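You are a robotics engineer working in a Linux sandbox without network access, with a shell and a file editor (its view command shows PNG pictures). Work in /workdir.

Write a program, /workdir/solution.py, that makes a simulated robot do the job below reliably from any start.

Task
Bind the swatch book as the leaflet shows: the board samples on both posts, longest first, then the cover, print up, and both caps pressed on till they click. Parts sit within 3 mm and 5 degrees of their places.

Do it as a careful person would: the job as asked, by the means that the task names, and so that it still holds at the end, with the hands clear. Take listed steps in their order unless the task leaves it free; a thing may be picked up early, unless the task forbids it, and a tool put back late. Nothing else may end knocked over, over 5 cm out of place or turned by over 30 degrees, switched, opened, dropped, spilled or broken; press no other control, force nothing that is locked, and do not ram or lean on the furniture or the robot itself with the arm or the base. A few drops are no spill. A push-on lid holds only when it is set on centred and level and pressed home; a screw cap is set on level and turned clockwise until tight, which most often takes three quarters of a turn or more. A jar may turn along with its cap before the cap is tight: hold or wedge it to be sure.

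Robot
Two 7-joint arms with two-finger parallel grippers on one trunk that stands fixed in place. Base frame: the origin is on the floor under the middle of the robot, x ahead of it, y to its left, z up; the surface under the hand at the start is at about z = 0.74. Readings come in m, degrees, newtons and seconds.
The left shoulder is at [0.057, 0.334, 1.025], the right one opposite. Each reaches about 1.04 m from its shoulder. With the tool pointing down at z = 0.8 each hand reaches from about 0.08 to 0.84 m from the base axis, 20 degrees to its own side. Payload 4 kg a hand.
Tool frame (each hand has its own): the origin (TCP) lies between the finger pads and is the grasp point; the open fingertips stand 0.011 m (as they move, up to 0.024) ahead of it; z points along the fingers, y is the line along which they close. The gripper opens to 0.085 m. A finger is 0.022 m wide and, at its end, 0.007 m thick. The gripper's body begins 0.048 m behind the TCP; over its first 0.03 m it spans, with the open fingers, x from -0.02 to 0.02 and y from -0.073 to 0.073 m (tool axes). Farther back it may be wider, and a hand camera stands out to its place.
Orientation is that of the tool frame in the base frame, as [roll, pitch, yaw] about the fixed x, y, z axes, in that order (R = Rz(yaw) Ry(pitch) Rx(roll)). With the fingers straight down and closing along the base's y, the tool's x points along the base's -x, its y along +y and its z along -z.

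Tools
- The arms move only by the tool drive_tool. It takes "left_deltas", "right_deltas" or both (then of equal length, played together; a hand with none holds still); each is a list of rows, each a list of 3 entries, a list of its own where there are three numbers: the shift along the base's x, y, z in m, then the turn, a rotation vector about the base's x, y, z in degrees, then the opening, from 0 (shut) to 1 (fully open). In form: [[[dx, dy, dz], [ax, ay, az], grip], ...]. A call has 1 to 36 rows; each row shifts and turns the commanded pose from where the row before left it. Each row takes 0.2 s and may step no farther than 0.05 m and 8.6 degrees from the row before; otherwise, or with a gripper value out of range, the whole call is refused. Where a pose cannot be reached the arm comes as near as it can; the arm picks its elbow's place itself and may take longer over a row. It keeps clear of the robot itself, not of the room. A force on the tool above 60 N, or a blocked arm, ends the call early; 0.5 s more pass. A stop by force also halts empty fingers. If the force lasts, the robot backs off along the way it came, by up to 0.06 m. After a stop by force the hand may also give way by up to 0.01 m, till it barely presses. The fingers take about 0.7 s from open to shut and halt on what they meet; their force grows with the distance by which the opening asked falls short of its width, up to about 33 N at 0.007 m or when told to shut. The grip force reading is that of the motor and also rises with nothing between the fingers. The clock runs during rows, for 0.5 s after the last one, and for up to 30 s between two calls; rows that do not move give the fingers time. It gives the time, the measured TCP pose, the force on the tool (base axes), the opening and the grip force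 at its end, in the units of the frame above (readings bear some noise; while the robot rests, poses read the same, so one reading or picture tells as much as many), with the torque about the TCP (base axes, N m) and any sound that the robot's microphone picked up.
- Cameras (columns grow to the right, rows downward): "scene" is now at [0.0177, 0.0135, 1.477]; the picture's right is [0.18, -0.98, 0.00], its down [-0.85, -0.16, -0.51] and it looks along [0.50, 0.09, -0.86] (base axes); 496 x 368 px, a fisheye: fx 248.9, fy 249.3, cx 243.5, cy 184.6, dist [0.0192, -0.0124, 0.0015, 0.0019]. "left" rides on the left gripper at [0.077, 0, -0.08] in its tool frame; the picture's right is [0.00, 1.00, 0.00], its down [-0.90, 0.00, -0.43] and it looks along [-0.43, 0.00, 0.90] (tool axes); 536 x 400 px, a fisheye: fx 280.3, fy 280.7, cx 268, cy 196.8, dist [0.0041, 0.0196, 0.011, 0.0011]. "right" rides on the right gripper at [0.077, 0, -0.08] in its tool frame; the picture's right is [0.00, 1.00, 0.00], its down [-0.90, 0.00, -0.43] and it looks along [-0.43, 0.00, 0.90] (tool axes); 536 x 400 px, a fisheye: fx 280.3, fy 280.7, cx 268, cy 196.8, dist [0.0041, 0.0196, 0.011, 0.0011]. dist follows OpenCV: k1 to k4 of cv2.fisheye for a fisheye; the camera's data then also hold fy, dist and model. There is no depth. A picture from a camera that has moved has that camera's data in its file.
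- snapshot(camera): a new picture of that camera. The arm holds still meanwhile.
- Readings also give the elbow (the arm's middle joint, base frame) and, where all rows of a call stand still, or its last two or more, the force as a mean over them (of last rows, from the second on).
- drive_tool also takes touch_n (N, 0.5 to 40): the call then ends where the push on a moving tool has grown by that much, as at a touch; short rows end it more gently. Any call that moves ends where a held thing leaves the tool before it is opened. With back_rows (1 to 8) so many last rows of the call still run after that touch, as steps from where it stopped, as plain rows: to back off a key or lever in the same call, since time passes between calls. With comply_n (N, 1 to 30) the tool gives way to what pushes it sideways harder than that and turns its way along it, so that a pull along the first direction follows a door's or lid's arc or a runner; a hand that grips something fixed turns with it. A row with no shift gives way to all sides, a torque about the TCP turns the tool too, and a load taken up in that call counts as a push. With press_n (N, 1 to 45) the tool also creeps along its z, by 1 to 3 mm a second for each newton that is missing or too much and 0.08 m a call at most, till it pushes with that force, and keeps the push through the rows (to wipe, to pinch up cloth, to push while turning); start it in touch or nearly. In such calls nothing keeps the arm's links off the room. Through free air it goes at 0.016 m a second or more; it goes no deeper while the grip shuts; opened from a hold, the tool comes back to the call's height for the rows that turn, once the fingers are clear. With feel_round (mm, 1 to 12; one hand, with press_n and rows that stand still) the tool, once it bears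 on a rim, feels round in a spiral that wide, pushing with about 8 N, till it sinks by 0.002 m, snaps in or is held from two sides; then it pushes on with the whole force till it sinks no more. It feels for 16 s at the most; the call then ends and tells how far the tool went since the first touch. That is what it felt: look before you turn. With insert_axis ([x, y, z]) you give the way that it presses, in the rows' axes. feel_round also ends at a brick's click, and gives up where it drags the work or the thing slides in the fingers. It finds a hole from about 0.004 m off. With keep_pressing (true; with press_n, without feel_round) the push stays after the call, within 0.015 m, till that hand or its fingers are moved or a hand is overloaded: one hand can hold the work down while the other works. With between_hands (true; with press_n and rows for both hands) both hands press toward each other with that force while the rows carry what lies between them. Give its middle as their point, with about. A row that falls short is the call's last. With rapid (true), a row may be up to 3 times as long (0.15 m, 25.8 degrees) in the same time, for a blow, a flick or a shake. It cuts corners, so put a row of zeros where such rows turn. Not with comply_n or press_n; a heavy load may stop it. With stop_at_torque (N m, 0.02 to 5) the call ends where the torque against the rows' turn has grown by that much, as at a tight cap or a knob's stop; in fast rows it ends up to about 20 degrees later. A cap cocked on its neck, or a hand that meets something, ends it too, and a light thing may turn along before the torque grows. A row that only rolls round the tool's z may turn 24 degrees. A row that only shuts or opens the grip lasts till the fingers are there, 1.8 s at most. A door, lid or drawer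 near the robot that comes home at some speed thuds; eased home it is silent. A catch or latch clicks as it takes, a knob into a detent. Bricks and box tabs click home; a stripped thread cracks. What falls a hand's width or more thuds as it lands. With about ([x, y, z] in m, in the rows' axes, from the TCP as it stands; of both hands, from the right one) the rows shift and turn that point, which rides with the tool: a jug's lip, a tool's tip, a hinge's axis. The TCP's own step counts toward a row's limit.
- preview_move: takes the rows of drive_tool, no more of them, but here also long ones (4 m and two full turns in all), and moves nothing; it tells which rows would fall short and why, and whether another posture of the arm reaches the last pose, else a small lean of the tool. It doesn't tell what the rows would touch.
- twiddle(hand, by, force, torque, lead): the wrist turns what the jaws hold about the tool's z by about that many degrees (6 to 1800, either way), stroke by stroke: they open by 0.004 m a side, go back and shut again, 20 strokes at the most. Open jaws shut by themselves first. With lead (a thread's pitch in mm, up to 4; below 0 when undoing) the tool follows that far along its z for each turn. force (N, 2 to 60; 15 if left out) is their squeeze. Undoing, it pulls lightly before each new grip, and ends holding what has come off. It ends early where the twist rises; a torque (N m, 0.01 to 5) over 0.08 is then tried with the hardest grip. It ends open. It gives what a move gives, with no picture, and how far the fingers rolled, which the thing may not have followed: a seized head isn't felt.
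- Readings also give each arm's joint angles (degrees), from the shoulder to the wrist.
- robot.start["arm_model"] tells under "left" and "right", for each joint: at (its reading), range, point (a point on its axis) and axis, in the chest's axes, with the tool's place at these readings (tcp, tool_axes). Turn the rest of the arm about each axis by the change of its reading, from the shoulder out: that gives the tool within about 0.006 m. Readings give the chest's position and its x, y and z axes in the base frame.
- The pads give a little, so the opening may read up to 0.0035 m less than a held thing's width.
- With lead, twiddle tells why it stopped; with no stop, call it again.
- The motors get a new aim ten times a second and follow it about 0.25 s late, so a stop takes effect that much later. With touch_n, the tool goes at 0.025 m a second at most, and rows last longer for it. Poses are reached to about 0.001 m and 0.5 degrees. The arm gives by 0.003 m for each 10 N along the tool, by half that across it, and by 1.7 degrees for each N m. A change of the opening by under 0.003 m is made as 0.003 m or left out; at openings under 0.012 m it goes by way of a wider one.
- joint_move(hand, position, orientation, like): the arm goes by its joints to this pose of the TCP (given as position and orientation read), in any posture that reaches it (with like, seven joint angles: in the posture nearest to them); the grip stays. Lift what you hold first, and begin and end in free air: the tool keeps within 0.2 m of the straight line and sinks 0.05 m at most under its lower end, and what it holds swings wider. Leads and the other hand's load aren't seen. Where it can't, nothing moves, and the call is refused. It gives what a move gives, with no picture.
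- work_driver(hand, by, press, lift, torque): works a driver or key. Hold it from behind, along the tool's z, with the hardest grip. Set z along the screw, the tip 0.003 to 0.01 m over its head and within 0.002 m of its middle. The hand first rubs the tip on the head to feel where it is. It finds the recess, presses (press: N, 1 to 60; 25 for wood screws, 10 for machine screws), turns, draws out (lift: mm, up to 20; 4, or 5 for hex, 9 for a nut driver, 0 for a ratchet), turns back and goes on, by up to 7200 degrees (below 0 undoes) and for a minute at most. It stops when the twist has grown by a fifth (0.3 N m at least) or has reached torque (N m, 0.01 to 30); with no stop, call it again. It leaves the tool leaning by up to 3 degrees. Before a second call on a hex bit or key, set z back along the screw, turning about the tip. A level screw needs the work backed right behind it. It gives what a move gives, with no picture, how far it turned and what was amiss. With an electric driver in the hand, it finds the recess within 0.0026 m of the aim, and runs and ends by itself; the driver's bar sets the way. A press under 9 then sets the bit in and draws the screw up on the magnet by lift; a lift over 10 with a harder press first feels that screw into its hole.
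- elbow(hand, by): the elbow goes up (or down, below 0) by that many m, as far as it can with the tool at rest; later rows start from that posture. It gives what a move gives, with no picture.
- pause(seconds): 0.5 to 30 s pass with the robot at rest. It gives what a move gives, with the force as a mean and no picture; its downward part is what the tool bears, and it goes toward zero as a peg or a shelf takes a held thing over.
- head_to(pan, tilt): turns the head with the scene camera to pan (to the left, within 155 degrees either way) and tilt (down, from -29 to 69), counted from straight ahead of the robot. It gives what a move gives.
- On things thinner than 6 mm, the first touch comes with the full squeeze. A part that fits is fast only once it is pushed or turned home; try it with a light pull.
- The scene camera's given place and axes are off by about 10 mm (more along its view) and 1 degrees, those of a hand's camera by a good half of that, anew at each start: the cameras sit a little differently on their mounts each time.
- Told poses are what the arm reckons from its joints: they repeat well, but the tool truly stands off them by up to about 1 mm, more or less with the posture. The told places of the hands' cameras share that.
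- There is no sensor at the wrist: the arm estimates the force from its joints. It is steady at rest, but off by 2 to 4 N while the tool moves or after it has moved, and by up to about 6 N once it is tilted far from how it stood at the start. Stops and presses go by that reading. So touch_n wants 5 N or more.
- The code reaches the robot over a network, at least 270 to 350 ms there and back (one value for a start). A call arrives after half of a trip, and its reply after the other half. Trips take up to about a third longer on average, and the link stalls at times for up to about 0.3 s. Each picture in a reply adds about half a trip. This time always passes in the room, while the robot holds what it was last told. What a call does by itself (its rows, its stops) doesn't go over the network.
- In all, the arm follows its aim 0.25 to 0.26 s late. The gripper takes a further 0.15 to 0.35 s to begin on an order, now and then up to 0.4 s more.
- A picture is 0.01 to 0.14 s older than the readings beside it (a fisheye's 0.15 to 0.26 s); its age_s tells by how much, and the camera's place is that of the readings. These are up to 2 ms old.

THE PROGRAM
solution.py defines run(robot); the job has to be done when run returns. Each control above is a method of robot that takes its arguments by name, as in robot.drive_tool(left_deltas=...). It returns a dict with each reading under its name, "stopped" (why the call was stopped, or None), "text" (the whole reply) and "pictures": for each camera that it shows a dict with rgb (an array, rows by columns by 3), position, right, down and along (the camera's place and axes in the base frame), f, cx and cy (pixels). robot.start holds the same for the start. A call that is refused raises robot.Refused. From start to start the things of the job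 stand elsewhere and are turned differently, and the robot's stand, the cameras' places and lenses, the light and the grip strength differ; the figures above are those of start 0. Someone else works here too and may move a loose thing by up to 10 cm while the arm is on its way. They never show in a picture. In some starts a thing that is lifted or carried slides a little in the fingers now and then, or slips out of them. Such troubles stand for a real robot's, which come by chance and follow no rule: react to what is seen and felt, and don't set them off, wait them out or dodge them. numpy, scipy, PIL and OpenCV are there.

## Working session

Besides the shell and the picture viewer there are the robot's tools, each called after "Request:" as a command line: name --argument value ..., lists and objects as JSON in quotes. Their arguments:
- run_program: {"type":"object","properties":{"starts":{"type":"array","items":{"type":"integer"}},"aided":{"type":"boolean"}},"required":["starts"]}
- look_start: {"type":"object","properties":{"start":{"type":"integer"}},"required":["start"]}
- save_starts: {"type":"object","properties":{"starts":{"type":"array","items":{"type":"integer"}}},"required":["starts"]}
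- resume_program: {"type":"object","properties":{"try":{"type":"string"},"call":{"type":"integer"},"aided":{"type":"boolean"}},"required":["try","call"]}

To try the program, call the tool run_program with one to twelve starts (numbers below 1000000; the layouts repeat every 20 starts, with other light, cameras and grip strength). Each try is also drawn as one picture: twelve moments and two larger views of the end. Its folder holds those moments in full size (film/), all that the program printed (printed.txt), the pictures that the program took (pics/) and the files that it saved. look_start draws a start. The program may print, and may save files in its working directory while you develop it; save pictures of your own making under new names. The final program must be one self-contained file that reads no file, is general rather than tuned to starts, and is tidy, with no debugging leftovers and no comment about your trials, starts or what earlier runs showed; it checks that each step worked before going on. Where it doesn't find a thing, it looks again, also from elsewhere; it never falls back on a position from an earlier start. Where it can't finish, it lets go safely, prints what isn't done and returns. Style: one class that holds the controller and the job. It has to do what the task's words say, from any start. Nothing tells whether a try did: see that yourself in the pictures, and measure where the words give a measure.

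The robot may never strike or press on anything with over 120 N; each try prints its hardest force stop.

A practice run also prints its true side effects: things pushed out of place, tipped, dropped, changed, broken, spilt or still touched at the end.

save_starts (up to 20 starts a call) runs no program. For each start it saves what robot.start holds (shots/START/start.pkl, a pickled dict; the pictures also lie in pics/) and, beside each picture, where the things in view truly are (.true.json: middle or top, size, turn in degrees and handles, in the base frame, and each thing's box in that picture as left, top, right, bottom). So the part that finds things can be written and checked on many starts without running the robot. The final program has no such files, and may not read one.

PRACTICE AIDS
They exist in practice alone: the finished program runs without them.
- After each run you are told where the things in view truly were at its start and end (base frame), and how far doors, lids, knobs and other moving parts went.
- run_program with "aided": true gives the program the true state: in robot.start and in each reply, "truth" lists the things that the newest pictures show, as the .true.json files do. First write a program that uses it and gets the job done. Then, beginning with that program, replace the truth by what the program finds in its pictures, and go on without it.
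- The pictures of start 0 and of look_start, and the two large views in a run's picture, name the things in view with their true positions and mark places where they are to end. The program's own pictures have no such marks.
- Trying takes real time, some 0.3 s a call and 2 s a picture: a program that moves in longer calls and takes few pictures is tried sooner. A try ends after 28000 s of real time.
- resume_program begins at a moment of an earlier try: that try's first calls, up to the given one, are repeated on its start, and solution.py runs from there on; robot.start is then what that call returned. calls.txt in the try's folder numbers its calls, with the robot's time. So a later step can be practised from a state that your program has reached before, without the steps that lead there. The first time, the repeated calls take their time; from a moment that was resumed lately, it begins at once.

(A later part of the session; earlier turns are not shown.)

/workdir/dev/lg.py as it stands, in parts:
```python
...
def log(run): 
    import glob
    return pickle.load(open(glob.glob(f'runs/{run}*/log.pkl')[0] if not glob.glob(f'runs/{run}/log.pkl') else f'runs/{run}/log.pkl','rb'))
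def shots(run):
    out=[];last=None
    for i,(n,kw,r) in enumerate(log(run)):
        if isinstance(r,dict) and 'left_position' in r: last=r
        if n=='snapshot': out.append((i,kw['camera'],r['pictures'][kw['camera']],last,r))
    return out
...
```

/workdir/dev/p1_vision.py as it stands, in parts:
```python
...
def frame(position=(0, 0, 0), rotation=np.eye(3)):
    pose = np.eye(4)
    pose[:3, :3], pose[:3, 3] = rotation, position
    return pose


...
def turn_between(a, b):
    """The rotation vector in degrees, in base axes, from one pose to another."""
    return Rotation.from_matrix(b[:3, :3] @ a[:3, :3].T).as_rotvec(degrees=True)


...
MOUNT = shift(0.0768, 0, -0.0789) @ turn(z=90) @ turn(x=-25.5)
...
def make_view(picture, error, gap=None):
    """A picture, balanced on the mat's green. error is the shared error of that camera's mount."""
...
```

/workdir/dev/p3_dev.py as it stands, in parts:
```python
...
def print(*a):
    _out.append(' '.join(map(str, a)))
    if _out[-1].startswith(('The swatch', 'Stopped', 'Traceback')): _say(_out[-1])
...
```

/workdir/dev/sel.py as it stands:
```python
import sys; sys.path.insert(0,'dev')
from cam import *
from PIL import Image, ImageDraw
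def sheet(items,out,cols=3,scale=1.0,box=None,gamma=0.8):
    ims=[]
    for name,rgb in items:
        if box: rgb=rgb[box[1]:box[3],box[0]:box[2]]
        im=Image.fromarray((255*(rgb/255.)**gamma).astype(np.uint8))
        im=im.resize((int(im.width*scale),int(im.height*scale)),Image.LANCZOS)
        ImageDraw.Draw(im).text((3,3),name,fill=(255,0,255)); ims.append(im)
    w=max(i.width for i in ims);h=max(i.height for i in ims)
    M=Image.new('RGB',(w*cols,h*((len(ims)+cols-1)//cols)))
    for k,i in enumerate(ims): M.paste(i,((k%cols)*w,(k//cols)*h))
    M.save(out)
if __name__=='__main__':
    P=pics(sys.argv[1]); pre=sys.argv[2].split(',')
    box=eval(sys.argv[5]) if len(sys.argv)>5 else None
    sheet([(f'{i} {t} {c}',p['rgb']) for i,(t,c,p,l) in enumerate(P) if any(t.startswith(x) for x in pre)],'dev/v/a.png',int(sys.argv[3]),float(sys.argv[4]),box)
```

```bash
cd /workdir; sed -n 1,420p dev/p2_job.py
```

```text
# ---------------------------------------------------------------- the job

SIDES = {"left": 1, "right": -1}
SHOULDER = np.array([0.057, 0.334])
REACH = 0.70
RESTING_JOINTS = {"left": [14, 12, 30, 104, -6, 66, -71], "right": [-12, 11, -1, 103, 0, 66, 101]}
WORKING_YAW = 270
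TRAVEL_RISE = 0.100
BOARD_GAP, BOARD_GRIP, CAP_GAP = 0.062, 0.049, 0.030
TOUCH = 6
TRIES = 5
AIMS = [(0, 0), (0, 0), (0.0015, 0), (-0.0015, 0), (0, 0.0015), (0, -0.0015)]
ZERO = [0.0, 0.0, 0.0]


def resting(hand):
    return pointing((0.40, 0.42 * SIDES[hand], 1.02), WORKING_YAW)


def stretch(hand, pose):
    return norm(pose[:2, 3] - SHOULDER * [1, SIDES[hand]])


def looking_at(point, yaw, pitch, distance):
    """The tool pose whose camera has the point at this distance, in the open part of its picture."""
    tool = pointing(point, yaw, pitch)
    return frame(point - apply(tool @ MOUNT, (0, -0.1 * distance, distance))) @ tool


def lowest_tip(tool, gap):
    tips = [(x, y, finger_reach(gap)) for x in (-0.011, 0.011) for y in (-gap / 2, gap / 2)]
    return apply(tool, tips)[:, 2].min()


def cap_depth(tilt):
    """How far a cap that leans by so many degrees reaches below its middle."""
    return CAP.thickness / 2 * abs(np.cos(np.radians(tilt))) + CAP.width / 2 * np.sin(np.radians(tilt))


class Binder:
    def __init__(self, robot):
        self.robot = robot
        self.reading = robot.start
        self.gaps = dict.fromkeys(SIDES, FULL_GAP)
        self.errors = {camera: np.zeros(6) for camera in (*SIDES, "scene")}
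        self.hand = None
        self.held = None
        self.mat = None
        self.places = {}
        self.bound = []
        self.capped = []
        self.blocked = []
        self.clicked = False

    # ------------------------------------------------------------ moving and looking

    def tool(self, hand=None):
        hand = hand or self.hand
        axes = Rotation.from_euler("xyz", self.reading[hand + "_orientation"], degrees=True)
        return frame(self.reading[hand + "_position"], axes.as_matrix())

    def gap(self, hand=None):
        return self.reading[(hand or self.hand) + "_finger_gap"]

    def rows(self, poses, step, degrees=8, hand=None):
        path = [self.tool(hand)]
        for pose in poses:
            path += between(path[-1], pose, step, degrees)
        opening = self.gaps[hand or self.hand] / FULL_GAP
        return [[(b - a)[:3, 3].tolist(), turn_between(a, b).tolist(), opening] for a, b in zip(path, path[1:])]

    def still(self, count, hand=None):
        return [[ZERO, ZERO, self.gaps[hand or self.hand] / FULL_GAP]] * count

    def drive(self, rows, hand=None, **options):
        """Play the rows; False if something stopped them."""
        for first in range(0, len(rows), 36):
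            self.reading = self.robot.drive_tool(**{f"{hand or self.hand}_deltas": rows[first:first + 36]}, **options)
            self.clicked |= any(sound in self.reading["text"] for sound in ("snap", "click"))
            if self.reading["stopped"] or "out of reach" in self.reading["text"]:
                return False
        return True

    def move(self, *poses, within=0.002, hand=None):
        """Go through free air, and make up for what is left over; True on arrival."""
        for _ in range(3):
            if not self.drive(self.rows(poses, 0.03 if self.held else 0.04, hand=hand) + self.still(1, hand), hand):
                return False
            poses = poses[-1:]
            if close(self.tool(hand), poses[0], within, 1):
                break
        return close(self.tool(hand), poses[0], 0.003, 2)

    def feel_to(self, pose, step=0.005):
        """Go slowly to the pose or to a touch; gives how far short of it the tool is."""
        self.drive(self.rows([pose], step), touch_n=TOUCH)
        return norm((pose - self.tool())[:3, 3])

    def clear_of_table(self, pose):
        return at_height(pose, max(pose[2, 3], self.table() + TRAVEL_RISE))

    def travel(self, pose, hand=None):
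        """Go up, across and down to a pose."""
        here = self.tool(hand)
        way = [self.clear_of_table(end) for end in (here, pose) if self.clear_of_table(end)[2, 3] > end[2, 3] + 0.002]
        return self.move(*way, pose, hand=hand)

    def lift(self):
        return self.move(self.clear_of_table(self.tool()))

    def reaches(self, *poses):
        reply = self.robot.preview_move(**{self.hand + "_deltas": self.rows(poses, 0.2, 30)})
        return "would fall short" not in reply["text"]

    def set_gap(self, gap):
        self.gaps[self.hand] = gap
        self.drive(self.still(1))

    def use(self, hand):
        """Work with this hand from now on, with the other one out of the way."""
        if self.hand not in (None, hand):
            self.travel(resting(self.hand))
        self.hand = hand

    def use_nearer(self, pose, to_book=False):
        """Take the hand that suits a place and, if need be, also reaches the book."""
        ends = [pose, self.places[BACK]] if to_book and BACK in self.places else [pose]
        self.use(min(SIDES, key=lambda hand: stretch(hand, pose) - 0.12 * (hand == self.hand)
                     + 10 * max(0, max(stretch(hand, end) for end in ends) - REACH)))

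    def look(self, camera=None):
        camera = camera or self.hand
        picture = self.robot.snapshot(camera=camera)["pictures"][camera]
        return make_view(picture, self.errors[camera], self.gap(camera) if camera in SIDES else None)

    # ------------------------------------------------------------ where things are

    def table(self):
        return TABLE_HEIGHT if self.mat is None else self.mat[2, 3]

    def mat_top(self):
        return self.table() + MAT.thickness

    def floor(self, point):
        """The height of the book, the mat or the table under a point."""
        tops = [pose[2, 3] + high[2] for pose, low, high in [solid(MAT, self.mat), *self.stack_boxes()]
                if (abs(apply(inv(pose), point) - (low + high) / 2) < (high - low) / 2)[:2].all()]
        return max(tops, default=self.table())

    def rise(self, part):
        """How high a part's underside lies in the book."""
        return 0.0 if part is BACK else BACK.thickness + sum(board.thickness for board in BOARDS[:BOARDS.index(part)])

    def seat(self, part):
        return self.places[BACK] @ shift(z=self.rise(part))

    def cap_seat(self, post):
        return self.places[BACK] @ shift(post, 0, self.rise(COVER) + COVER.thickness + 0.001 + CAP.thickness / 2)

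    def stack_boxes(self):
        return [solid(board, self.seat(board)) for board in self.bound]

    def cap_boxes(self, posts=None):
        return [solid(CAP, self.cap_seat(post) @ shift(z=-CAP.thickness / 2)) for post in posts or self.capped]

    def book_boxes(self):
        return [solid(BACK, self.places[BACK]), *self.stack_boxes(), *self.cap_boxes()]

    def held_boxes(self, view):
        if not self.held or view.gap is None:
            return []
        part = self.held.part
        return [solid(part, view.tool @ self.held.pose @ shift(z=-CAP.thickness / 2 * (part is CAP)))]

    def find(self, part, view):
        """Find a loose board or the book in a view, first where it was last; notes its place."""
        shown = self.bound[-1] if part is BACK and self.bound else part
        rise = self.rise(shown) if part is BACK else BATTEN_HEIGHT
        blockers = self.held_boxes(view)
        found = None
        if part in self.places:
            last = self.places[part] @ shift(z=rise * (part is BACK))
            found = refit(shown, level(last) if lean(last) < 4 else last, view, blockers + (self.cap_boxes() if part is BACK else []))
        if not found:
            middle = at_height(self.mat, self.mat_top() + rise + shown.thickness)[:3, 3]
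            found = search(shown, view, middle, 0.48, blockers + [leaflet_box(self.mat @ shift(y=0.02))])
        if found and part is BACK and shown is COVER and part in self.places and found.pose[:3, 0] @ last[:3, 0] < 0:
            found.pose = found.pose @ turn(z=180)
        if found:
            self.places[part] = level(found.pose, self.mat_top()) if part is BACK else found.pose
        return found

    def confirm_book(self, view, guess=None, top=None):
        """Sharpen the book's place on the edges of its back, with that board on top; False if they aren't there."""
        guess = self.places[BACK] if guess is None else level(guess, self.mat_top())
        stack = [solid(board, guess @ shift(z=self.rise(board))) for board in (*self.bound, top) if board]
        found = fit(BACK, guess, [view], 0.002, rise=0.0005, blockers=self.held_boxes(view) + stack + self.cap_boxes())
        if found.edges < 0.75 or found.seen < 0.08 or not close(found.pose, guess, 0.003, 3):
            return False
        self.places[BACK] = level(found.pose, self.mat_top())
        return True

    def views_of_mat(self):
        """Views from above all along the mat, the nearest places first, then from other sides."""
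        stations = [self.mat @ shift(x, -0.02, MAT.thickness) for x in (0, -0.27, 0.27)]
        stations.sort(key=lambda station: norm((station - self.tool())[:2, 3]))
        for yaw, distance in ((WORKING_YAW, 0.33), (150, 0.38)):
            for station in stations:
                if not self.held:
                    self.use_nearer(station)
                if stretch(self.hand, station) < REACH:
                    self.travel(looking_at(station[:3, 3], yaw, 0, distance))
                    yield self.look()
        self.travel(resting(self.hand))
        yield self.look("scene")

    def seek(self, part):
        if not any(self.find(part, view) for view in self.views_of_mat()):
            raise RuntimeError(f"the {part.name} is nowhere to be seen")

    # ------------------------------------------------------------ getting ready

    def get_ready(self):
        for hand, side in SIDES.items():
            self.move(frame((0.38, 0.38 * side, 1.08), self.tool(hand)[:3, :3]), hand=hand)
        for hand in SIDES:
            angles = Rotation.from_matrix(resting(hand)[:3, :3]).as_euler("xyz", degrees=True)
            try:
                self.reading = self.robot.joint_move(hand=hand, position=resting(hand)[:3, 3].tolist(),
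                                                     orientation=angles.tolist(), like=RESTING_JOINTS[hand])
            except self.robot.Refused:
                self.move(resting(hand), hand=hand)

    def survey(self):
        view = self.look("scene")
        self.mat = search_mat(view)
        for pan, tilt in ((0, 60), (25, 55), (-25, 55), (0, 45)):
            if self.mat is None:
                self.reading = self.robot.head_to(pan=pan, tilt=tilt)
                view = self.look("scene")
                self.mat = search_mat(view)
        if self.mat is None:
            raise RuntimeError("the mat is nowhere to be seen")
        for part in (BACK, *BOARDS):
            self.find(part, view)

    def measure_table(self, view):
        """Touch a bare spot of the mat lightly, to learn its height."""
        self.gaps[self.hand] = 0
        for spot in bare_spots(view, self.mat)[:200:40]:
            touching = pointing(spot + [0, 0, finger_reach(0)], yaw_of(self.tool()))
            if self.travel(self.clear_of_table(touching)) and self.feel_to(shift(z=0.012) @ touching) < 0.003:
                short = self.feel_to(shift(z=-0.012) @ touching, 0.001)
                height = self.tool()[2, 3] - finger_reach(0)
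                if short > 0.002:
                    self.lift()
                    self.mat = at_height(self.mat, height - MAT.thickness)
                    return
        raise RuntimeError("the mat's height couldn't be felt")

    def calibrate_camera(self, hand):
        """Learn how the hand's camera truly sits, from the parts on its side as seen from all round."""
        self.use(hand)
        target = apply(self.mat, (-0.2 * SIDES[hand], 0, MAT.thickness))
        for _ in range(2):
            self.gaps[hand] = FULL_GAP
            views, sightings, first = [], [], {}
            for yaw, pitch in ((300, 20), (225, -20), (160, 10), (90, -5), (WORKING_YAW, -10)):
                self.travel(looking_at(target, yaw, pitch, 0.29))
                views.append(self.look())
            self.measure_table(views[-1])
            for view in views:
                for part in (BACK, *BOARDS):
                    if part in self.places and unit(eye(view) - self.places[part][:3, 3])[2] < 0.6:
                        continue
                    found = self.find(part, view)
                    if found and found.seen > 0.5 and lean(found.pose) < 2:
                        rest = level(found.pose, self.mat_top() + BATTEN_HEIGHT * (part is not BACK))
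                        if close(first.setdefault(part, rest), rest, 0.03, 4):
                            sightings.append((part, first[part], found.traces[0]))
            if len(sightings) >= 8:
                error, agreed = calibrate(sightings)
                if agreed > 0.85:
                    self.errors[hand][:] = error
                    found = fit(MAT, self.mat, views, 0.03, rise=0.0003)
                    if found.edges > 0.5:
                        self.mat = level(found.pose, self.table())
                    return
        raise RuntimeError(f"the {hand} camera's pictures don't agree with each other")

    # ------------------------------------------------------------ carrying

    def grasp(self, part, pose):
        """Shut on a part that lies at this pose, and lift it; True if it came along."""
        self.held = SimpleNamespace(part=part, pose=inv(self.tool()) @ pose, taken=self.tool())
        self.set_gap(0 if part is CAP else BOARD_GRIP)
        if self.holding():
            self.lift()
        return self.holding()

    def holding(self):
        """Whether the part is still between the fingers; if not, they open and withdraw."""
        if self.held and not self.gaps[self.hand] + 0.0015 < self.gap() < self.held.part.width + 0.005:
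            self.release()
        return self.held is not None

    def release(self):
        part, self.held = self.held.part, None
        self.set_gap(CAP_GAP if part is CAP else BOARD_GAP)
        self.move(self.tool() @ shift(z=-0.02), self.clear_of_table(self.tool() @ shift(z=-0.02)))

    def measure_hold(self, view):
        """Measure how the part sits in the fingers, where it may have slid or swung."""
        part, last = self.held.part, self.held.pose
        pivot = (0, 0, finger_reach(self.gap()) - 0.005)
        guesses = [last] + [about(pivot, turn(y=swing)) @ shift(x, 0, z) @ last
                            for swing in (0, 10, -10, 22, 35) for x, z in ((0, 0.003), (0.01, 0), (-0.01, 0))]
        for guess in guesses:
            found = fit(part, view.tool @ guess, [view], 0.003 if part is CAP else 0.005,
                        rise=0.001 if part is CAP else 0.005, tilt=3 if part is CAP else 8)
            if found.edges > (0.8 if found.rims > 0.5 else 0.9):
                self.held.pose = inv(view.tool) @ found.pose
                return True
        return False

    def put_back(self):
        """Set the part down where it was taken from."""
        if self.travel(self.clear_of_table(self.held.taken)) and self.holding():
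            self.feel_to(shift(z=0.001) @ self.held.taken)
        if self.held:
            self.release()

    def beside_book(self):
        """A tool pose from which the camera sees the book past what the hand holds."""
        book = self.places[BACK]
        poses = [at_height(book @ shift(0.03, way * 0.065) @ FINGERS_DOWN, self.table() + TRAVEL_RISE) for way in (1, -1)]
        return min(poses, key=lambda pose: norm((pose - self.tool())[:2, 3]) + 10 * max(0, stretch(self.hand, pose) - REACH)
                   + 10 * max(0, apply(inv(self.mat), pose[:3, 3])[1] - 0.14))

    def tool_for(self, target):
        """The tool pose that brings the held part to the target; a cap may be turned any way round its axis."""
        hold = self.held.pose
        if self.held.part is CAP:
            hold = hold @ turn(z=-heading(FINGERS_DOWN @ hold))
        return target @ inv(hold)

    def line_up(self, above):
        """Bring the held part to a pose just over the posts, given in the book's frame."""
        doubted = False
        for _ in range(TRIES):
            last = self.places[BACK]
            self.travel(self.beside_book())
            if not self.holding():
                return False
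            view = self.look()
            if not self.measure_hold(view):
                return False
            if not self.find(BACK, view):
                self.seek(BACK)
                continue
            if not close(self.places[BACK], last, 0.02, 10):
                continue
            hover = self.tool_for(self.places[BACK] @ above @ shift(z=0.009))
            self.move(frame(self.tool()[:3, 3], hover[:3, :3]), at_height(hover, max(hover[2, 3], self.tool()[2, 3])), hover)
            if not self.holding():
                return False
            view = self.look()
            self.measure_hold(view)
            if self.confirm_book(view) or doubted:
                return self.move(self.tool_for(self.places[BACK] @ above), within=0.0006) and self.holding()
            doubted = True
        return False

    # ------------------------------------------------------------ boards

    def inspect(self, board):
        """Bring a hand over a board and measure it from close by; gives that view."""
        for _ in range(TRIES):
            if board not in self.places:
                self.seek(board)
            last = self.places[board]
            self.use_nearer(last, to_book=True)
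            self.gaps[self.hand] = BOARD_GAP
            self.travel(at_height(level(last) @ FINGERS_DOWN, self.table() + TRAVEL_RISE))
            view = self.look()
            if not self.find(board, view):
                del self.places[board]
            elif close(self.places[board], last, 0.015, 15):
                return view
        raise RuntimeError(f"the {board.name} couldn't be measured")

    def pick_board(self, board):
        """Take a board by its long edges, between the holes; the tips reach below it only on the battens."""
        pose = self.places[board]
        on_battens = abs(pose[2, 3] - self.mat_top() - BATTEN_HEIGHT) < 0.002 and lean(pose) < 2
        grip = pose @ shift(z=finger_reach(board.width) + (-0.002 if on_battens else 0.0007)) @ FINGERS_DOWN
        if self.move(self.clear_of_table(grip)) and self.feel_to(grip) < 0.0025:
            found = fit(board, pose, [self.look()], 0.006, rise=0.002, tilt=2)
            if found.edges > 0.75 and close(found.pose, pose, 0.004, 4):
                return self.grasp(board, found.pose)
        self.lift()
        return False

    def on_posts(self, pose):
        """Whether both holes of a board at this pose are round the posts."""
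        holes = apply(inv(self.places[BACK]) @ pose, [(post, 0, 0) for post in POSTS])
        return norm(holes[:, :2] - [(post, 0) for post in POSTS], axis=1).max() < 0.0035 and holes[:, 2].max() < POST_TOP - 0.004

    def thread(self, board):
        """Lower the held board over the posts, and let go with the fingertips just above the stack."""
        for x, y in AIMS:
            if not self.line_up(shift(x, y, POST_TOP + 0.002)):
                break
            seated = self.tool_for(self.seat(board))
            stack_top = self.seat(board)[2, 3]
            self.feel_to(at_height(self.tool(), seated[2, 3] + max(0.0008, stack_top + 0.0015 - lowest_tip(seated, board.width))))
            self.places[board] = self.seat(board)
            if not self.holding():
```

```bash
cd /workdir; sed -n 420,702p dev/p2_job.py; cat dev/p3_dev.py; cat dev/lg.py dev/fn.sh
```

```text
            if not self.holding():
                return
            if self.measure_hold(self.look()) and self.on_posts(self.tool() @ self.held.pose):
                self.release()
                return
            self.lift()
        if self.holding():
            self.put_back()

    def tamp(self, board):
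        """Push a board that hangs on the posts down between them."""
        self.set_gap(0)
        down = self.seat(board) @ shift(z=board.thickness + finger_reach(0) + 0.0005) @ FINGERS_DOWN
        if self.move(self.clear_of_table(down)):
            self.feel_to(down)
        self.lift()

    def bind(self, board):
        for _ in range(2 * TRIES):
            view = self.inspect(board)
            pose = self.places[board]
            if BACK not in self.places:
                self.seek(BACK)
            elif not (self.confirm_book(view, pose, board) or self.on_posts(pose)):
                if self.pick_board(board):
                    self.thread(board)
            elif pose[2, 3] > self.seat(board)[2, 3] + 0.0025 or lean(pose) > 3:
                self.tamp(board)
            else:
                self.bound.append(board)
                return
        raise RuntimeError(f"the {board.name} wouldn't go onto the posts")

    # ------------------------------------------------------------ caps

    def spots_on_book(self, view):
        """Where caps may lie on the book's cover or on the steps of its samples."""
        camera = eye(view)
        for spot in cap_spots(view, self.cap_seat(0)[:3, 3], 0.2, self.cap_boxes()):
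            for board in reversed(self.bound):
                top = self.seat(board)[2, 3] + board.thickness
                place = camera + (spot - camera) * (top + CAP.thickness / 2 - camera[2]) / (spot - camera)[2]
                if self.floor(place) > top - 0.001:
                    yield place
                    break

    def caps_in(self, view, agreement=0.85):
        """The places of the loose caps in a view, the nearest first."""
        blockers = self.book_boxes()
        middle = at_height(self.mat, self.mat_top() + CAP.thickness / 2)[:3, 3]
        places = []
        for spot in (*cap_spots(view, middle, 0.55, blockers), *self.spots_on_book(view)):
            if distance_to(leaflet_box(self.mat @ shift(y=0.05)), [spot]) > 0 and unit(eye(view) - spot)[2] > 0.55:
                found = fit_cap(spot, [view], blockers)
                if found.edges > agreement and found.seen > 0.6:
                    places.append(found.pose[:3, 3])
        return sorted(places, key=lambda place: norm(place - view.tool[:3, 3]))

    def settle_cap(self, found, views):
        """Sharpen the fit of a cap that stands or lies squarely, by the height at which it must then be."""
        pose, tilt = found.pose, lean(found.pose)
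        square = 90 * round(tilt / 90)
        height = self.floor(pose[:3, 3]) + cap_depth(square)
        if abs(tilt - square) > 10 or abs(pose[2, 3] - height) > 0.005:
            return pose
        axis = unit(np.cross([0, 0, 1], pose[:3, 2]))
        rest = at_height(about(pose[:3, 3], turn(*axis * (square - tilt))) @ pose, height)
        again = fit(CAP, rest, views, 0.003, rise=0.0002, tilt=5 if square == 90 else 1, blockers=self.book_boxes())
        return again.pose if again.miss < found.miss + 0.15 else pose

    def inspect_cap(self, place):
        """Measure the cap at about this place from two sides; gives its pose and the first view, or None."""
        self.use_nearer(frame(place), to_book=True)
        self.gaps[self.hand] = CAP_GAP
        for _ in range(3):
            x, y, _ = apply(inv(self.mat), place)
            views = []
            for along, across in ((0.085, -0.075 * np.sign(y)), (0.0, 0.0)):
                position = apply(self.mat, (x + along, min(y + across, 0.14), TRAVEL_RISE))
                self.travel(pointing(position, WORKING_YAW))
                views.append(self.look())
            places = self.caps_in(views[1], 0.6) or self.caps_in(views[0], 0.75)
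            if not places:
                return None
            last, place = place, min(places, key=lambda other: norm(other - place))
            found = fit_cap(place, views, self.book_boxes())
            raised = found.pose[2, 3] - self.floor(found.pose[:3, 3])
            if norm((place - last)[:2]) < 0.03 and found.edges > 0.75 and 0 < raised < 0.022:
                return self.settle_cap(found, views), views[0]
        return None

    def seek_cap(self):
        last = self.places.pop(CAP, None)
        result = None if last is None else self.inspect_cap(last[:3, 3])
        if result:
            return result
        for agreement in (0.85, 0.7):
            for view in self.views_of_mat():
                for place in self.caps_in(view, agreement):
                    result = self.inspect_cap(place)
                    if result:
                        return result
        raise RuntimeError("a cap is nowhere to be seen")

    def room(self, tool, gap, others=()):
        """How far the gripper at this pose stays from the table, mat, book, leaflet and other caps, less a margin."""
        skin = apply(tool, gripper_skin(gap))
        gaps = [distance_to(box, skin) - 0.002 for box in (solid(MAT, self.mat), *self.book_boxes(), *self.cap_boxes(POSTS))]
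        gaps += [norm(skin - other, axis=1).min() - 0.014 for other in others]
        return min(*gaps, skin[:, 2].min() - self.table() - 0.0015, distance_to(leaflet_box(self.mat), skin) - 0.005)

    def cap_grips(self, cap, others):
        """Tool poses that take a cap, those with room first, and of them those that best bring it upright."""
        options = []
        for yaw in range(5, 360, 5):
            across = abs(pointing(ZERO, yaw)[:3, 1] @ cap[:3, 2])
            if 0.1 < across < 0.98 or lean(cap) % 174 < 6 and yaw % 15:
                continue
            for pitch in range(-30, 61, 5 if 6 < lean(cap) < 60 else 15):
                tool = pointing(cap[:3, 3], yaw, pitch)
                askew = lean(FINGERS_DOWN @ inv(tool) @ cap)
                left = self.best_pitch(inv(tool) @ cap)[1]
                cost = 20 * (askew > 8) + max(left - 12, 0) + 0.15 * abs(pitch) + 0.02 * abs(yaw - WORKING_YAW) + askew / 10
                cost += 8 * sum(close(tool, grip, 0.03, 35) for grip in self.blocked)
                for offset in (0, 0.004, -0.004):
                    options.append((cost + 2 * bool(offset), tool @ shift(offset, 0, 0.004 - finger_reach(CAP.width))))
        ranked = []
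        for cost, tool in sorted(options, key=lambda option: option[0]):
            room = self.room(tool, CAP_GAP, others)
            if room > 0:
                yield tool
            elif room > -0.003:
                ranked.append((-room, tool))
        yield from (tool for _, tool in sorted(ranked, key=lambda option: option[0]))

    @staticmethod
    def best_pitch(hold):
        """The tool's pitch at which a cap so held is set down upright or else on its side, and how far it then leans."""
        leans = {pitch: lean(pointing(ZERO, 0, pitch) @ hold) for pitch in range(-30, 61, 5)}
        pitch = min(leans, key=leans.get)
        if leans[pitch] > 30:
            pitch = min(leans, key=lambda pitch: abs(leans[pitch] - 90) + abs(pitch) / 100)
        return pitch, leans[pitch]

    def pick_cap(self, cap, view):
        others = [place for place in self.caps_in(view) if norm(place - cap[:3, 3]) > 0.012]
        for grip, _ in zip(self.cap_grips(cap, others), range(40)):
            before = grip @ shift(z=-0.025)
            if self.reaches(self.clear_of_table(before), before, grip):
                break
        else:
            raise RuntimeError("a cap lies where the fingers can't take it")
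        if self.travel(self.clear_of_table(before)):
            self.feel_to(before)
            if self.move(before, within=0.001) and self.feel_to(grip, 0.004) < 0.002:
                return self.grasp(CAP, cap)
        self.blocked.append(grip)
        self.lift()
        return False

    def turn_cap(self, view):
        """Set the held cap down on a bare spot, as much nearer to upright as the wrist allows."""
        self.measure_hold(self.look())
        pitch, tilt = self.best_pitch(self.held.pose)
        yaws = (WORKING_YAW,) if abs(pitch) < 20 else (180 - 90 * SIDES[self.hand] * np.sign(pitch), 180, WORKING_YAW)
        spots = [spot for spot in bare_spots(view, self.mat) if stretch(self.hand, frame(spot)) < REACH - 0.1]
        spots.sort(key=lambda spot: abs(apply(inv(self.mat), spot)[1] + 0.06) + 0.3 * norm(spot - eye(view)))
        for yaw in yaws:
            previews = 0
            for spot in spots[::3]:
                tool = pointing(ZERO, yaw, pitch)
                tool = frame(spot + [0, 0, cap_depth(tilt) + 0.0005] - apply(tool, self.held.pose[:3, 3])) @ tool
                tool = shift(z=max(0, self.mat_top() + 0.002 - lowest_tip(tool, CAP_GAP))) @ tool
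                if previews > 5 or self.room(shift(z=0.002) @ tool, CAP_GAP) < 0:
                    continue
                previews += 1
                over = self.clear_of_table(tool)
                way = frame(over[:3, 3], self.tool()[:3, :3]), over, shift(z=0.025) @ tool
                if self.reaches(*way, tool):
                    self.places[CAP] = tool @ self.held.pose
                    if self.move(*way) and self.holding():
                        self.feel_to(tool, 0.003)
                        self.release()
                    elif self.holding():
                        self.put_back()
                    return
        self.put_back()

    def set_cap(self, post):
        """Set the held cap onto a post and let go; True if the post went into it."""
        for _ in range(3):
            if not self.line_up(shift(post, 0, POST_TOP + CAP.thickness / 2 + 0.003)):
                break
            self.clicked = False
            home = at_height(self.tool(), self.tool_for(self.cap_seat(post))[2, 3])
            self.feel_to(home, 0.002)
            if self.holding() and self.tool()[2, 3] > home[2, 3] + 0.005:
                self.drive(self.still(5), press_n=10, feel_round=4)
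            self.places[CAP] = self.cap_seat(post)
            if not self.holding():
                return False
            if self.tool()[2, 3] < home[2, 3] + 0.005:
                self.release()
                return True
            self.lift()
        if self.holding():
            self.put_back()
        return False

    def cap_on(self, post):
        """Look whether a cap sits on this post."""
        for _ in range(TRIES):
            last = self.places[BACK]
            self.travel(at_height(last @ shift(post + 0.01) @ FINGERS_DOWN, self.table() + TRAVEL_RISE + 0.01))
            view = self.look()
            if not self.find(BACK, view):
                self.seek(BACK)
            elif close(self.places[BACK], last, 0.015, 10):
                self.confirm_book(view)
                found = fit(CAP, self.cap_seat(post), [view], 0.003, rise=0.002, tilt=3)
                return found.edges > 0.6 and close(found.pose, self.cap_seat(post), 0.005, 10)
        raise RuntimeError("the book couldn't be measured")

    def press_cap(self, post):
        """Press the cap home with the shut fingertips, harder each time, till it clicks."""
        self.set_gap(0)
        on_top = self.cap_seat(post) @ shift(z=CAP.thickness / 2 + finger_reach(0)) @ FINGERS_DOWN
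        self.move(shift(z=0.006) @ on_top, within=0.001)
        self.feel_to(shift(z=-0.004) @ on_top, 0.002)
        for force in (25, 45):
            if not self.clicked:
                self.drive(self.still(6), press_n=force)
        self.move(shift(z=0.02) @ on_top)
        self.set_gap(CAP_GAP)

    def fit_cap_on(self, post):
        for _ in range(2 * TRIES):
            cap, view = self.seek_cap()
            self.places[CAP] = cap
            if not self.pick_cap(cap, view):
                continue
            if lean(FINGERS_DOWN @ self.held.pose) > 8:
                self.turn_cap(view)
                continue
            self.set_cap(post)
            if self.cap_on(post):
                self.places.pop(CAP, None)
                self.capped.append(post)
                break
        else:
            raise RuntimeError("a cap wouldn't go onto its post")
        for _ in range(3):
            if not self.clicked:
                self.press_cap(post)
            if self.cap_on(post) and self.clicked:
                return
        raise RuntimeError("a cap didn't click home")

    # ------------------------------------------------------------ the whole

    def work(self):
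        steps = [(f"the {board.name} on the posts", self.bind, board) for board in BOARDS]
        steps += [(f"the {name} cap pressed home", self.fit_cap_on, post) for name, post in zip(("first", "second"), POSTS[::-1])]
        try:
            self.get_ready()
            self.survey()
            for hand in reversed(SIDES):
                self.calibrate_camera(hand)
            while steps:
                _, step, subject = steps[0]
                step(subject)
                steps.pop(0)
            print("The swatch book is bound.")
        except (RuntimeError, self.robot.Refused) as trouble:
            print(f"Stopped: {trouble}. Not done: {', '.join(step[0] for step in steps)}.")
            if self.held:
                self.put_back()
        if self.hand:
            self.travel(resting(self.hand))


def run(robot):
    Binder(robot).work()


# ======== development wrapper (not part of the final program)
import pickle, time, functools, traceback
np.set_printoptions(precision=1, suppress=True, linewidth=220)
_say = print; _out = []
def print(*a):
    _out.append(' '.join(map(str, a)))
    if _out[-1].startswith(('The swatch', 'Stopped', 'Traceback')): _say(_out[-1])
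def _p(pose):
    return f"{np.round(pose[:3,3]*1e3,1).tolist()} h{heading(pose):.1f} l{lean(pose):.1f}"
class Proxy:
    def __init__(s, robot):
        s.r = robot; s.start = robot.start; s.Refused = robot.Refused; s.log = [('start', {}, robot.start)]; s.t = 0; s.b = None
    def __getattr__(s, name):
        def call(**kw):
            try: out = getattr(s.r, name)(**kw)
            except s.Refused as e:
                print(f'  #{len(s.log)} {name} REFUSED {e}'); s.log.append((name, kw, str(e))); raise
            s.log.append((name, kw, out)); s.t = out.get('time', s.t)
            extra = [x[:170] for x in out.get('text', '').split('\n') if x and not x.startswith(('left_', 'right_', 'time', 'chest', 'head', 'left joints', 'right joints', 'taken', 'stops so far'))]
            if name in ('drive_tool', 'joint_move'):
                h = kw.get('hand') or ('left' if 'left_deltas' in kw else 'right')
                opts = {k: v for k, v in kw.items() if not k.endswith('deltas') and name == 'drive_tool'}
                print(f"  #{len(s.log)-1} t{s.t} {h[0]} {np.array(out[h+'_position'])*1e3} {np.array(out[h+'_orientation'])} F{np.array(out[h+'_wrist_force'])} gap {out[h+'_finger_gap']*1e3:.1f} J{[round(a) for a in out[h+'_joint angles']]}", opts or '', extra or '')
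            else: print(f"  #{len(s.log)-1} {name}", kw if name != 'preview_move' else '', extra or '')
            return out
        return call
def _show(a):
    if isinstance(a, Part): return a.name
    if isinstance(a, np.ndarray) and a.shape == (4, 4): return _p(a)
    if isinstance(a, np.ndarray): return str(a * 1e3)
    if isinstance(a, SimpleNamespace): return f"{_p(a.pose)} e{a.edges:.2f} r{a.rims:.2f} s{a.seen:.2f} m{a.miss:.2f}" if hasattr(a, 'miss') else 'view'
    if isinstance(a, (tuple, list)): return '(' + ', '.join(map(_show, a)) + ')'
    return str(a)
def _trace(name, enter=False):
    f = getattr(Binder, name)
    def g(self, *a, **k):
        if enter: print(f'> {name} {_show(a)}')
        r = f(self, *a, **k)
        x = ''
        if name == 'measure_hold' and self.held: x = _p(FINGERS_DOWN @ self.held.pose)
        if name in ('confirm_book', 'line_up'): x = _p(self.places[BACK])
        if name in ('measure_table', 'calibrate_camera', 'survey'): x = _p(self.mat)
        print(f'< {name} {_show(a)} = {_show(r)} {x}')
        return r
    setattr(Binder, name, g)
for _n in 'find confirm_book measure_hold measure_table survey pick_board line_up on_posts caps_in inspect_cap pick_cap set_cap cap_on'.split(): _trace(_n)
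for _n in 'bind seek put_back tamp turn_cap press_cap fit_cap_on calibrate_camera'.split(): _trace(_n, True)
_cal = calibrate
def calibrate(S):
    e, ok = _cal(S); print(f'< calibrate n{len(S)} t{e[:3]*1e3} r{np.round(np.degrees(e[3:6]),2).tolist()} ok{ok:.3f}'); return e, ok
def run(robot):
    p = Proxy(robot)
    b = Binder(p)
    try: main(b)
    except Exception: print(traceback.format_exc())
    finally: pickle.dump((b.errors, b.mat), open('cal.pkl', 'wb')); pickle.dump(p.log, open('log.pkl', 'wb')); open('debug.txt', 'w').write('\n'.join(_out) + '\n')
def main(b): b.work()
import sys,pickle; sys.path.insert(0,'dev')
from sel import sheet
def log(run): 
    import glob
    return pickle.load(open(glob.glob(f'runs/{run}*/log.pkl')[0] if not glob.glob(f'runs/{run}/log.pkl') else f'runs/{run}/log.pkl','rb'))
def shots(run):
    out=[];last=None
    for i,(n,kw,r) in enumerate(log(run)):
        if isinstance(r,dict) and 'left_position' in r: last=r
        if n=='snapshot': out.append((i,kw['camera'],r['pictures'][kw['camera']],last,r))
    return out
if __name__=='__main__':
    a,b=map(int,sys.argv[2].split('-')); box=eval(sys.argv[5]) if len(sys.argv)>5 else None
    sheet([(f'#{i} {c}',p['rgb']) for i,c,p,l,r in shots(sys.argv[1]) if a<=i<=b],'dev/v/a.png',int(sys.argv[3]),float(sys.argv[4]),box)
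show () 
{ 
    awk -v a="  #$2 " -v b="  #$3 " 'index($0,a)==1{p=1} p{print} index($0,b)==1{exit}' runs/$1/debug.txt | sed -E 's/ J\[[^]]*\]//' | cut -c1-${4:-200}
}
```

```bash
cd /workdir; sed -n 325,348p dev/p1_vision.py; cat dev/ev.py dev/draw.py dev/sel.py dev/scan.py; ls runs; nproc; free -g; df -h . | tail -1
```

```text
    points, tangents, wall, on_rim, world = (a[keep] for a in (points, tangents, wall, on_rim, world))
    spots = project(view, world)
    along = unit(project(view, apply(pose, points + 1e-4 * tangents)) - spots)
    outward = along[:, ::-1] * [-1, 1]
    blur = abs(((project(view, world + np.outer(wall / 2, pose[:3, 2])) - spots) * outward).sum(1))
    scale = view.focal[0] / norm(world - eye(view), axis=1)
    width = np.maximum(np.where(on_rim, min(reach, 0.003), reach) * scale, 1.5) + blur
    count = int(np.ceil(2 * width.max())) + 6
    offsets = np.arange(-count, count + 1) / 2
    profile = pixels(view, spots[:, None, None] + offsets[None, :, None, None] * outward[:, None, None]
                     + np.array([-0.8, 0, 0.8])[None, None, :, None] * along[:, None, None]).mean(2)
    light = 100 / GAMMA * (np.maximum(profile, 0) / 100) ** GAMMA
    slope = norm(light[:, 2:] - light[:, :-2], axis=2)
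    inside, outside, offsets = profile[:, :-10], profile[:, 10:], offsets[5:-5]
    before, here, after = slope[:, 3:-5], slope[:, 4:-4], slope[:, 5:-3]
    lighter, redder, _ = np.moveaxis(tone(outside) - tone(inside), -1, 0)
    if part is CAP:
        fits = on_rim[:, None] | (inside.mean(-1) < 110) & ((lighter > 0.15) | (redder < -0.1))
    elif part is BACK:
        fits = (inside.mean(-1) < 95) & (tone(inside)[..., 1] > -0.25) & (redder < -0.08)
    else:
        fits = likeness(inside, part.colour, 0.4)
    merit = (fits > 0.08) * (here >= before) * (here >= after) * (here > 3) * np.sqrt(here * fits)
    merit *= np.exp(-0.5 * (offsets / width[:, None]) ** 2) * (abs(offsets) <= width[:, None] + 0.5)
import sys,time,pickle,os; sys.path.insert(0,'dev'); sys.path.insert(0,'.')
import numpy as np, lg, replay as R, solution as S
from solution import *
import builtins; print=builtins.print
KEY={'honeycomb':0,'double':1,'foam':2,'red':3,'grey':4,'gold':5}
def part_of(t):
    n=t['name']
    if n=='swatch book cover': return COVER
    if n=='swatch book back': return BACK
    return SAMPLES[KEY[n.split()[0]]] if n.split()[0] in KEY else None
def tpose(part,t):
    h=POST_TOP if part is BACK else part.thickness
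    return frame(t['centre'])@turn(z=t['yaw'])@shift(part.lead-part.length/2,0,-h/2)
def calibrated(run):
    dbg=open(f'runs/{run}/debug.txt').read().split('\n')
    first=[i for i,l in enumerate(dbg) if l.startswith('> bind')][0]
    n=int([l for l in dbg[:first] if l.startswith('  #')][-1].split()[0][1:])
    b=R.replay(run,n+1); return b,[l for l in S._out if l.startswith('< calibrate n')]
if __name__=='__main__':
  ALL=[]
  for run in sys.argv[1:]:
    b,cal=calibrated(run); pickle.dump((b.errors,b.mat),open(f'runs/{run}/cal.pkl','wb'))
    E={'left':[],'right':[]}; seen=set()
    for i,cam,p,last,r in lg.shots(run):
        if cam=='scene': continue
        T={part_of(t):tpose(part_of(t),t) for t in r['truth'] if part_of(t)}
        v=make_view(p,b.errors[cam],last[cam+'_finger_gap'])
        held=[q for q in BOARDS if q in T and T[q][2,3]>0.81]
        if not held or BACK not in T or norm((T[held[0]]-T[BACK])[:2,3])>0.006 or held[0] in seen: continue
        q=held[0]; seen.add(q); b.hand=cam; b.bound=BOARDS[:BOARDS.index(q)]; b.places[BACK]=at_height(T[BACK],b.mat_top())
        b.held=SimpleNamespace(part=q,pose=inv(v.tool)@T[q]); b.reading=last
        ok=b.measure_hold(v); ok2=b.confirm_book(v)
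        H=v.tool@b.held.pose
        E[cam].append(np.r_[(H-T[q])[:3,3],(b.places[BACK]-T[BACK])[:2,3],((H-T[q])-(b.places[BACK]-T[BACK]))[:2,3]]*1e3)
        if not(ok and ok2): print('   fail',i,q.name,ok,ok2)
    for k,h in enumerate(('right','left')):
        e=np.array(E[h]); ALL+=E[h]
        if len(e): print(run[4:],h[0],cal[k][12:],len(e),'hold',e[:,:3].mean(0),'book',e[:,3:5].mean(0),'rel',e[:,5:].mean(0),'max',abs(e[:,5:]).max(0))
  A=np.array(ALL); print(A.mean(0),A.std(0))
import sys; sys.path.insert(0,'dev')
from p1_vision import *
from cam import pics
from sel import sheet
def canvas(view,k=3,gain=1.6):
    return cv2.resize(np.clip(view.rgb*gain,0,255).astype(np.uint8),None,fx=k,fy=k,interpolation=cv2.INTER_CUBIC)
def dots(im,uv,col,k=3,r=1):
    for u in np.atleast_2d(uv):
        if np.all(abs(u)<3000): cv2.circle(im,tuple(int(x) for x in np.round(((u+0.5)*k-0.5)*4)),r*4,col,-1,cv2.LINE_AA,2)
def drawpart(im,view,part,pose,col=(255,0,255),k=3):
    p,t,w,h=outline(part,pose,view); dots(im,project(view,apply(pose,p)),col,k)
def drawbox(im,view,b,col=(0,255,255),k=3):
    pose,lo,hi=b
    C=np.array([[ (lo,hi)[i][0],(lo,hi)[j][1],(lo,hi)[l][2]] for i in(0,1) for j in(0,1) for l in(0,1)])
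    for a in range(8):
        for bit in(1,2,4):
            if not a&bit:
                P=np.linspace(C[a],C[a|bit],10); uv=(project(view,apply(pose,P))+.5)*k-.5
                cv2.polylines(im,[uv.astype(np.int32)],False,col,1,cv2.LINE_AA)
def drawfit(im,f,view,k=3):
    for e in f.traces:
        if e.view is view:
            dots(im,e.spots[e.found],(0,255,0),k); dots(im,e.spots[~e.found],(255,0,0),k)
def save(im,name='dev/v/a.png'): cv2.imwrite(name,im[...,::-1])
import sys; sys.path.insert(0,'dev')
from cam import *
from PIL import Image, ImageDraw
def sheet(items,out,cols=3,scale=1.0,box=None,gamma=0.8):
    ims=[]
    for name,rgb in items:
        if box: rgb=rgb[box[1]:box[3],box[0]:box[2]]
        im=Image.fromarray((255*(rgb/255.)**gamma).astype(np.uint8))
        im=im.resize((int(im.width*scale),int(im.height*scale)),Image.LANCZOS)
        ImageDraw.Draw(im).text((3,3),name,fill=(255,0,255)); ims.append(im)
    w=max(i.width for i in ims);h=max(i.height for i in ims)
    M=Image.new('RGB',(w*cols,h*((len(ims)+cols-1)//cols)))
    for k,i in enumerate(ims): M.paste(i,((k%cols)*w,(k//cols)*h))
    M.save(out)
if __name__=='__main__':
    P=pics(sys.argv[1]); pre=sys.argv[2].split(',')
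    box=eval(sys.argv[5]) if len(sys.argv)>5 else None
    sheet([(f'{i} {t} {c}',p['rgb']) for i,(t,c,p,l) in enumerate(P) if any(t.startswith(x) for x in pre)],'dev/v/a.png',int(sys.argv[3]),float(sys.argv[4]),box)
import sys; sys.path.insert(0,'dev')
import numpy as np, lg, re
# things that moved while no hand was near them; slides in the fingers; sounds
for run in sys.argv[1:]:
    L=lg.log(run); last={}; notes=[]
    for i,(n,kw,r) in enumerate(L):
        if not isinstance(r,dict): continue
        for l in r.get('text','').split('\n'):
            if 'heard' in l and 'snap' not in l or 'left the' in l or 'slip' in l or 'slid' in l: notes.append(f'#{i} {l[:110]}')
        if n not in('snapshot','start'): continue
        for t in r.get('truth',[]):
            if t['name']=='post cap' or 'shirt' in t['name']: continue
            c=np.array(t['centre'])
            if t['name'] in last:
                j,c0=last[t['name']]
                if np.linalg.norm((c-c0)[:2])>0.004 and max(c[2],c0[2])<0.7625+0.02*('back' in t['name']) : notes.append(f'#{j}-{i} {t["name"][:18]} {c0}->{c} yaw {t["yaw"]}')
            last[t['name']]=(i,c)
    dbg=open(f'runs/{run}/debug.txt').read()
    H=[tuple(map(float,m)) for m in re.findall(r'measure_hold \(view\) = True \[(.*?), (.*?), (.*?)\] h.*? l(\S+)',dbg)]
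    H=np.array(H); H=H[H[:,3]<30]
    print(run,'holds x',H[:,0].min(),H[:,0].max(),'z',H[:,2].min(),H[:,2].max(),'lean',H[:,3].max(),'| on_posts F',len(re.findall(r'on_posts \(\[\S+ \S+ 80',dbg)),'hold F',dbg.count('measure_hold (view) = False'),'picks F',len(re.findall(r'< pick_\w+ .* = False',dbg)),'seek',dbg.count('> seek'),'tamp',dbg.count('> tamp'),'putback',dbg.count('> put_back'),'turn',dbg.count('> turn_cap'),'press',dbg.count('> press_cap'),'inspF',len(re.findall(r'inspect_cap .* = None',dbg)), 'feel',dbg.count('feel_round'))
    for x in notes[:8]: print('    ',x)
002_start0
003_start0
004_start0
005_start0
006_start10
006_start11
006_start6
007_start14
007_start2
007_start6
008_start1
008_start11
008_start6
009_start22
009_start23
009_start24
009_start25
009_start27
009_start28
009_start29
009_start30
010_start25
010_start29
010_start32
010_start33
010_start34
010_start35
010_start36
010_start37
010_start38
010_start39
010_start40
010_start46
2
               total        used        free      shared  buff/cache   available
Mem:               3           0           2           0           0           3
Swap:              0           0           0
/dev/vda        252G  3.2G   78G   4% /
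```

```bash
cd /workdir; cat > dev/mt.py <<'E'
import sys; sys.path.insert(0,'dev'); sys.path.insert(0,'.')
import numpy as np, lg
from p1_vision import *
np.set_printoptions(precision=2,suppress=True,linewidth=200)
for run in sys.argv[1:]:
    L=lg.log(run)
    for h in ('left','right'):
        p=L[0][2]['pictures'][h]; r=L[0][2]
        T=frame(r[h+'_position'],Rotation.from_euler('xyz',r[h+'_orientation'],degrees=True).as_matrix())
        v=make_view(p,np.zeros(6)); M0=inv(T)@v.camera
        A=[]
        for i,cam,p,last,r in lg.shots(run):
            if cam!=h: continue
            T=frame(last[h+'_position'],Rotation.from_euler('xyz',last[h+'_orientation'],degrees=True).as_matrix())
            v=make_view(p,np.zeros(6)); M=inv(T)@v.camera
            A.append(np.r_[M[:3,3]*1e3,turn_between(MOUNT,M)])
        A=np.array(A)
        print(run,h[0],'start',M0[:3,3]*1e3,turn_between(MOUNT,M0),'med',np.median(A,0),'sd',A.std(0))
E
python3 dev/mt.py 010_start25 010_start33 010_start34 010_start38 010_start40 009_start22 009_start25; python3 - <<'E'
import sys; sys.path.insert(0,'/workdir/dev')
import lg,os
os.chdir('/workdir')
s=lg.shots('010_start25')[20]
print(s[4]['text']); print(s[4].keys()); print({k:v for k,v in s[2].items() if k!='rgb'})
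print(s[3]['text'])
E
```

```text
010_start25 l start [ 77.2  -0.7 -79.1] [ 0.08 -0.01  0.02] med [ 76.36  -0.04 -79.6   -0.01  -0.03   0.04] sd [0.34 0.23 0.31 0.04 0.04 0.04]
010_start25 r start [ 79.66  -0.1  -77.74] [ 0.03 -0.01  0.02] med [ 79.5   -0.29 -77.73  -0.    -0.03   0.05] sd [0.2  0.25 0.27 0.04 0.04 0.04]
010_start33 l start [ 74.9  -0.2 -76. ] [-0.11 -0.08 -0.01] med [ 75.25   0.71 -76.33  -0.06   0.08  -0.03] sd [0.3  0.35 0.22 0.04 0.06 0.04]
010_start33 r start [ 76.86  -0.23 -78.73] [-0.06 -0.02 -0.02] med [ 76.49  -0.08 -78.62  -0.06   0.09  -0.01] sd [0.34 0.22 0.3  0.05 0.05 0.05]
010_start34 l start [ 77.   -0.9 -79.4] [-0.03 -0.03 -0.05] med [ 76.34   0.05 -79.47  -0.01   0.05  -0.06] sd [0.38 0.28 0.28 0.03 0.04 0.04]
010_start34 r start [ 77.46  -0.3  -78.94] [-0.04 -0.01 -0.06] med [ 76.81  -0.26 -78.91  -0.     0.06  -0.02] sd [0.22 0.22 0.23 0.03 0.03 0.04]
010_start38 l start [ 77.2    0.43 -79.6 ] [-0.    0.1   0.04] med [ 77.34  -0.27 -79.6    0.02  -0.01   0.02] sd [0.46 0.22 0.23 0.05 0.04 0.03]
010_start38 r start [ 76.6   0.2 -79.2] [0.05 0.08 0.07] med [ 77.07   0.17 -79.1    0.03  -0.02   0.04] sd [0.25 0.32 0.26 0.05 0.05 0.05]
010_start40 l start [ 76.7   0.6 -79.3] [ 0.08  0.06 -0.2 ] med [ 77.41   0.23 -79.44   0.01  -0.01  -0.18] sd [0.36 0.29 0.24 0.06 0.06 0.04]
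010_start40 r start [ 76.6   -0.09 -78.9 ] [ 0.03  0.07 -0.18] med [ 76.68   0.23 -78.84   0.03  -0.01  -0.16] sd [0.28 0.3  0.26 0.05 0.04 0.04]
009_start22 l start [ 76.4  -0.2 -79.5] [ 0.01 -0.05  0.02] med [ 76.94   0.56 -79.53  -0.03   0.02   0.04] sd [0.26 0.36 0.25 0.04 0.04 0.04]
009_start22 r start [ 77.    -0.57 -78.9 ] [-0.04 -0.07  0.03] med [ 76.65  -0.05 -79.04  -0.06   0.01   0.03] sd [0.32 0.23 0.36 0.05 0.05 0.05]
009_start25 l start [ 77.2  -0.7 -79.1] [ 0.08 -0.01  0.02] med [ 76.38  -0.15 -79.3   -0.02  -0.03   0.04] sd [0.29 0.26 0.26 0.04 0.05 0.03]
009_start25 r start [ 79.66  -0.1  -77.74] [ 0.03 -0.01  0.02] med [ 79.43  -0.32 -77.72  -0.01  -0.03   0.06] sd [0.24 0.22 0.26 0.04 0.04 0.03]
taken
dict_keys(['stopped', 'text', 'taken', 'truth', 'pictures'])
{'position': array([0.5454, 0.0489, 0.9127]), 'right': array([ 0.9999, -0.0023,  0.0117]), 'down': array([-0.0072, -0.8997,  0.4365]), 'along': array([ 0.0094, -0.4366, -0.8997]), 'f': 280.3, 'cx': 268.0, 'cy': 196.8, 'fy': 280.7, 'dist': array([0.0041, 0.0196, 0.011 , 0.0011]), 'model': 'fisheye', 'age_s': 0.24}
time: 163.5
left_position: [0.5461, -0.0277, 0.8341]
left_orientation: [179.3, 0.4, 89.9]
left_wrist_force: [-1.2, -1.6, 0.6]
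left_wrist_torque: [0.39, -0.37, 0.1]
left_finger_gap: 0.052
left_gripper_force: 18.4
left_joint angles: [44.0, 50.6, 15.9, 68.8, -13.8, 61.6, -117.2]
left_elbow: [0.2992, 0.1068, 1.2901]
right_position: [0.4, -0.4201, 1.0203]
right_orientation: [180.0, -0.1, 90.0]
right_wrist_force: [-1.2, -0.5, -0.5]
right_wrist_torque: [0.29, -0.25, -0.23]
right_finger_gap: 0.0
right_gripper_force: 19.8
right_joint angles: [-11.4, 7.9, 4.3, 103.0, -0.7, 69.2, 105.9]
right_elbow: [0.116, -0.3469, 1.4419]
left joints allow a turn about the tool's z of: [330.0, -80.0]
chest position: [0.0002, -0.0001, 1.0249]
chest axes: [[1.0, 0.0, 0.0], [0.0, 1.0, 0.0], [0.0, 0.0, 1.0]]
head pan, tilt: [2.5, 57.3]
```

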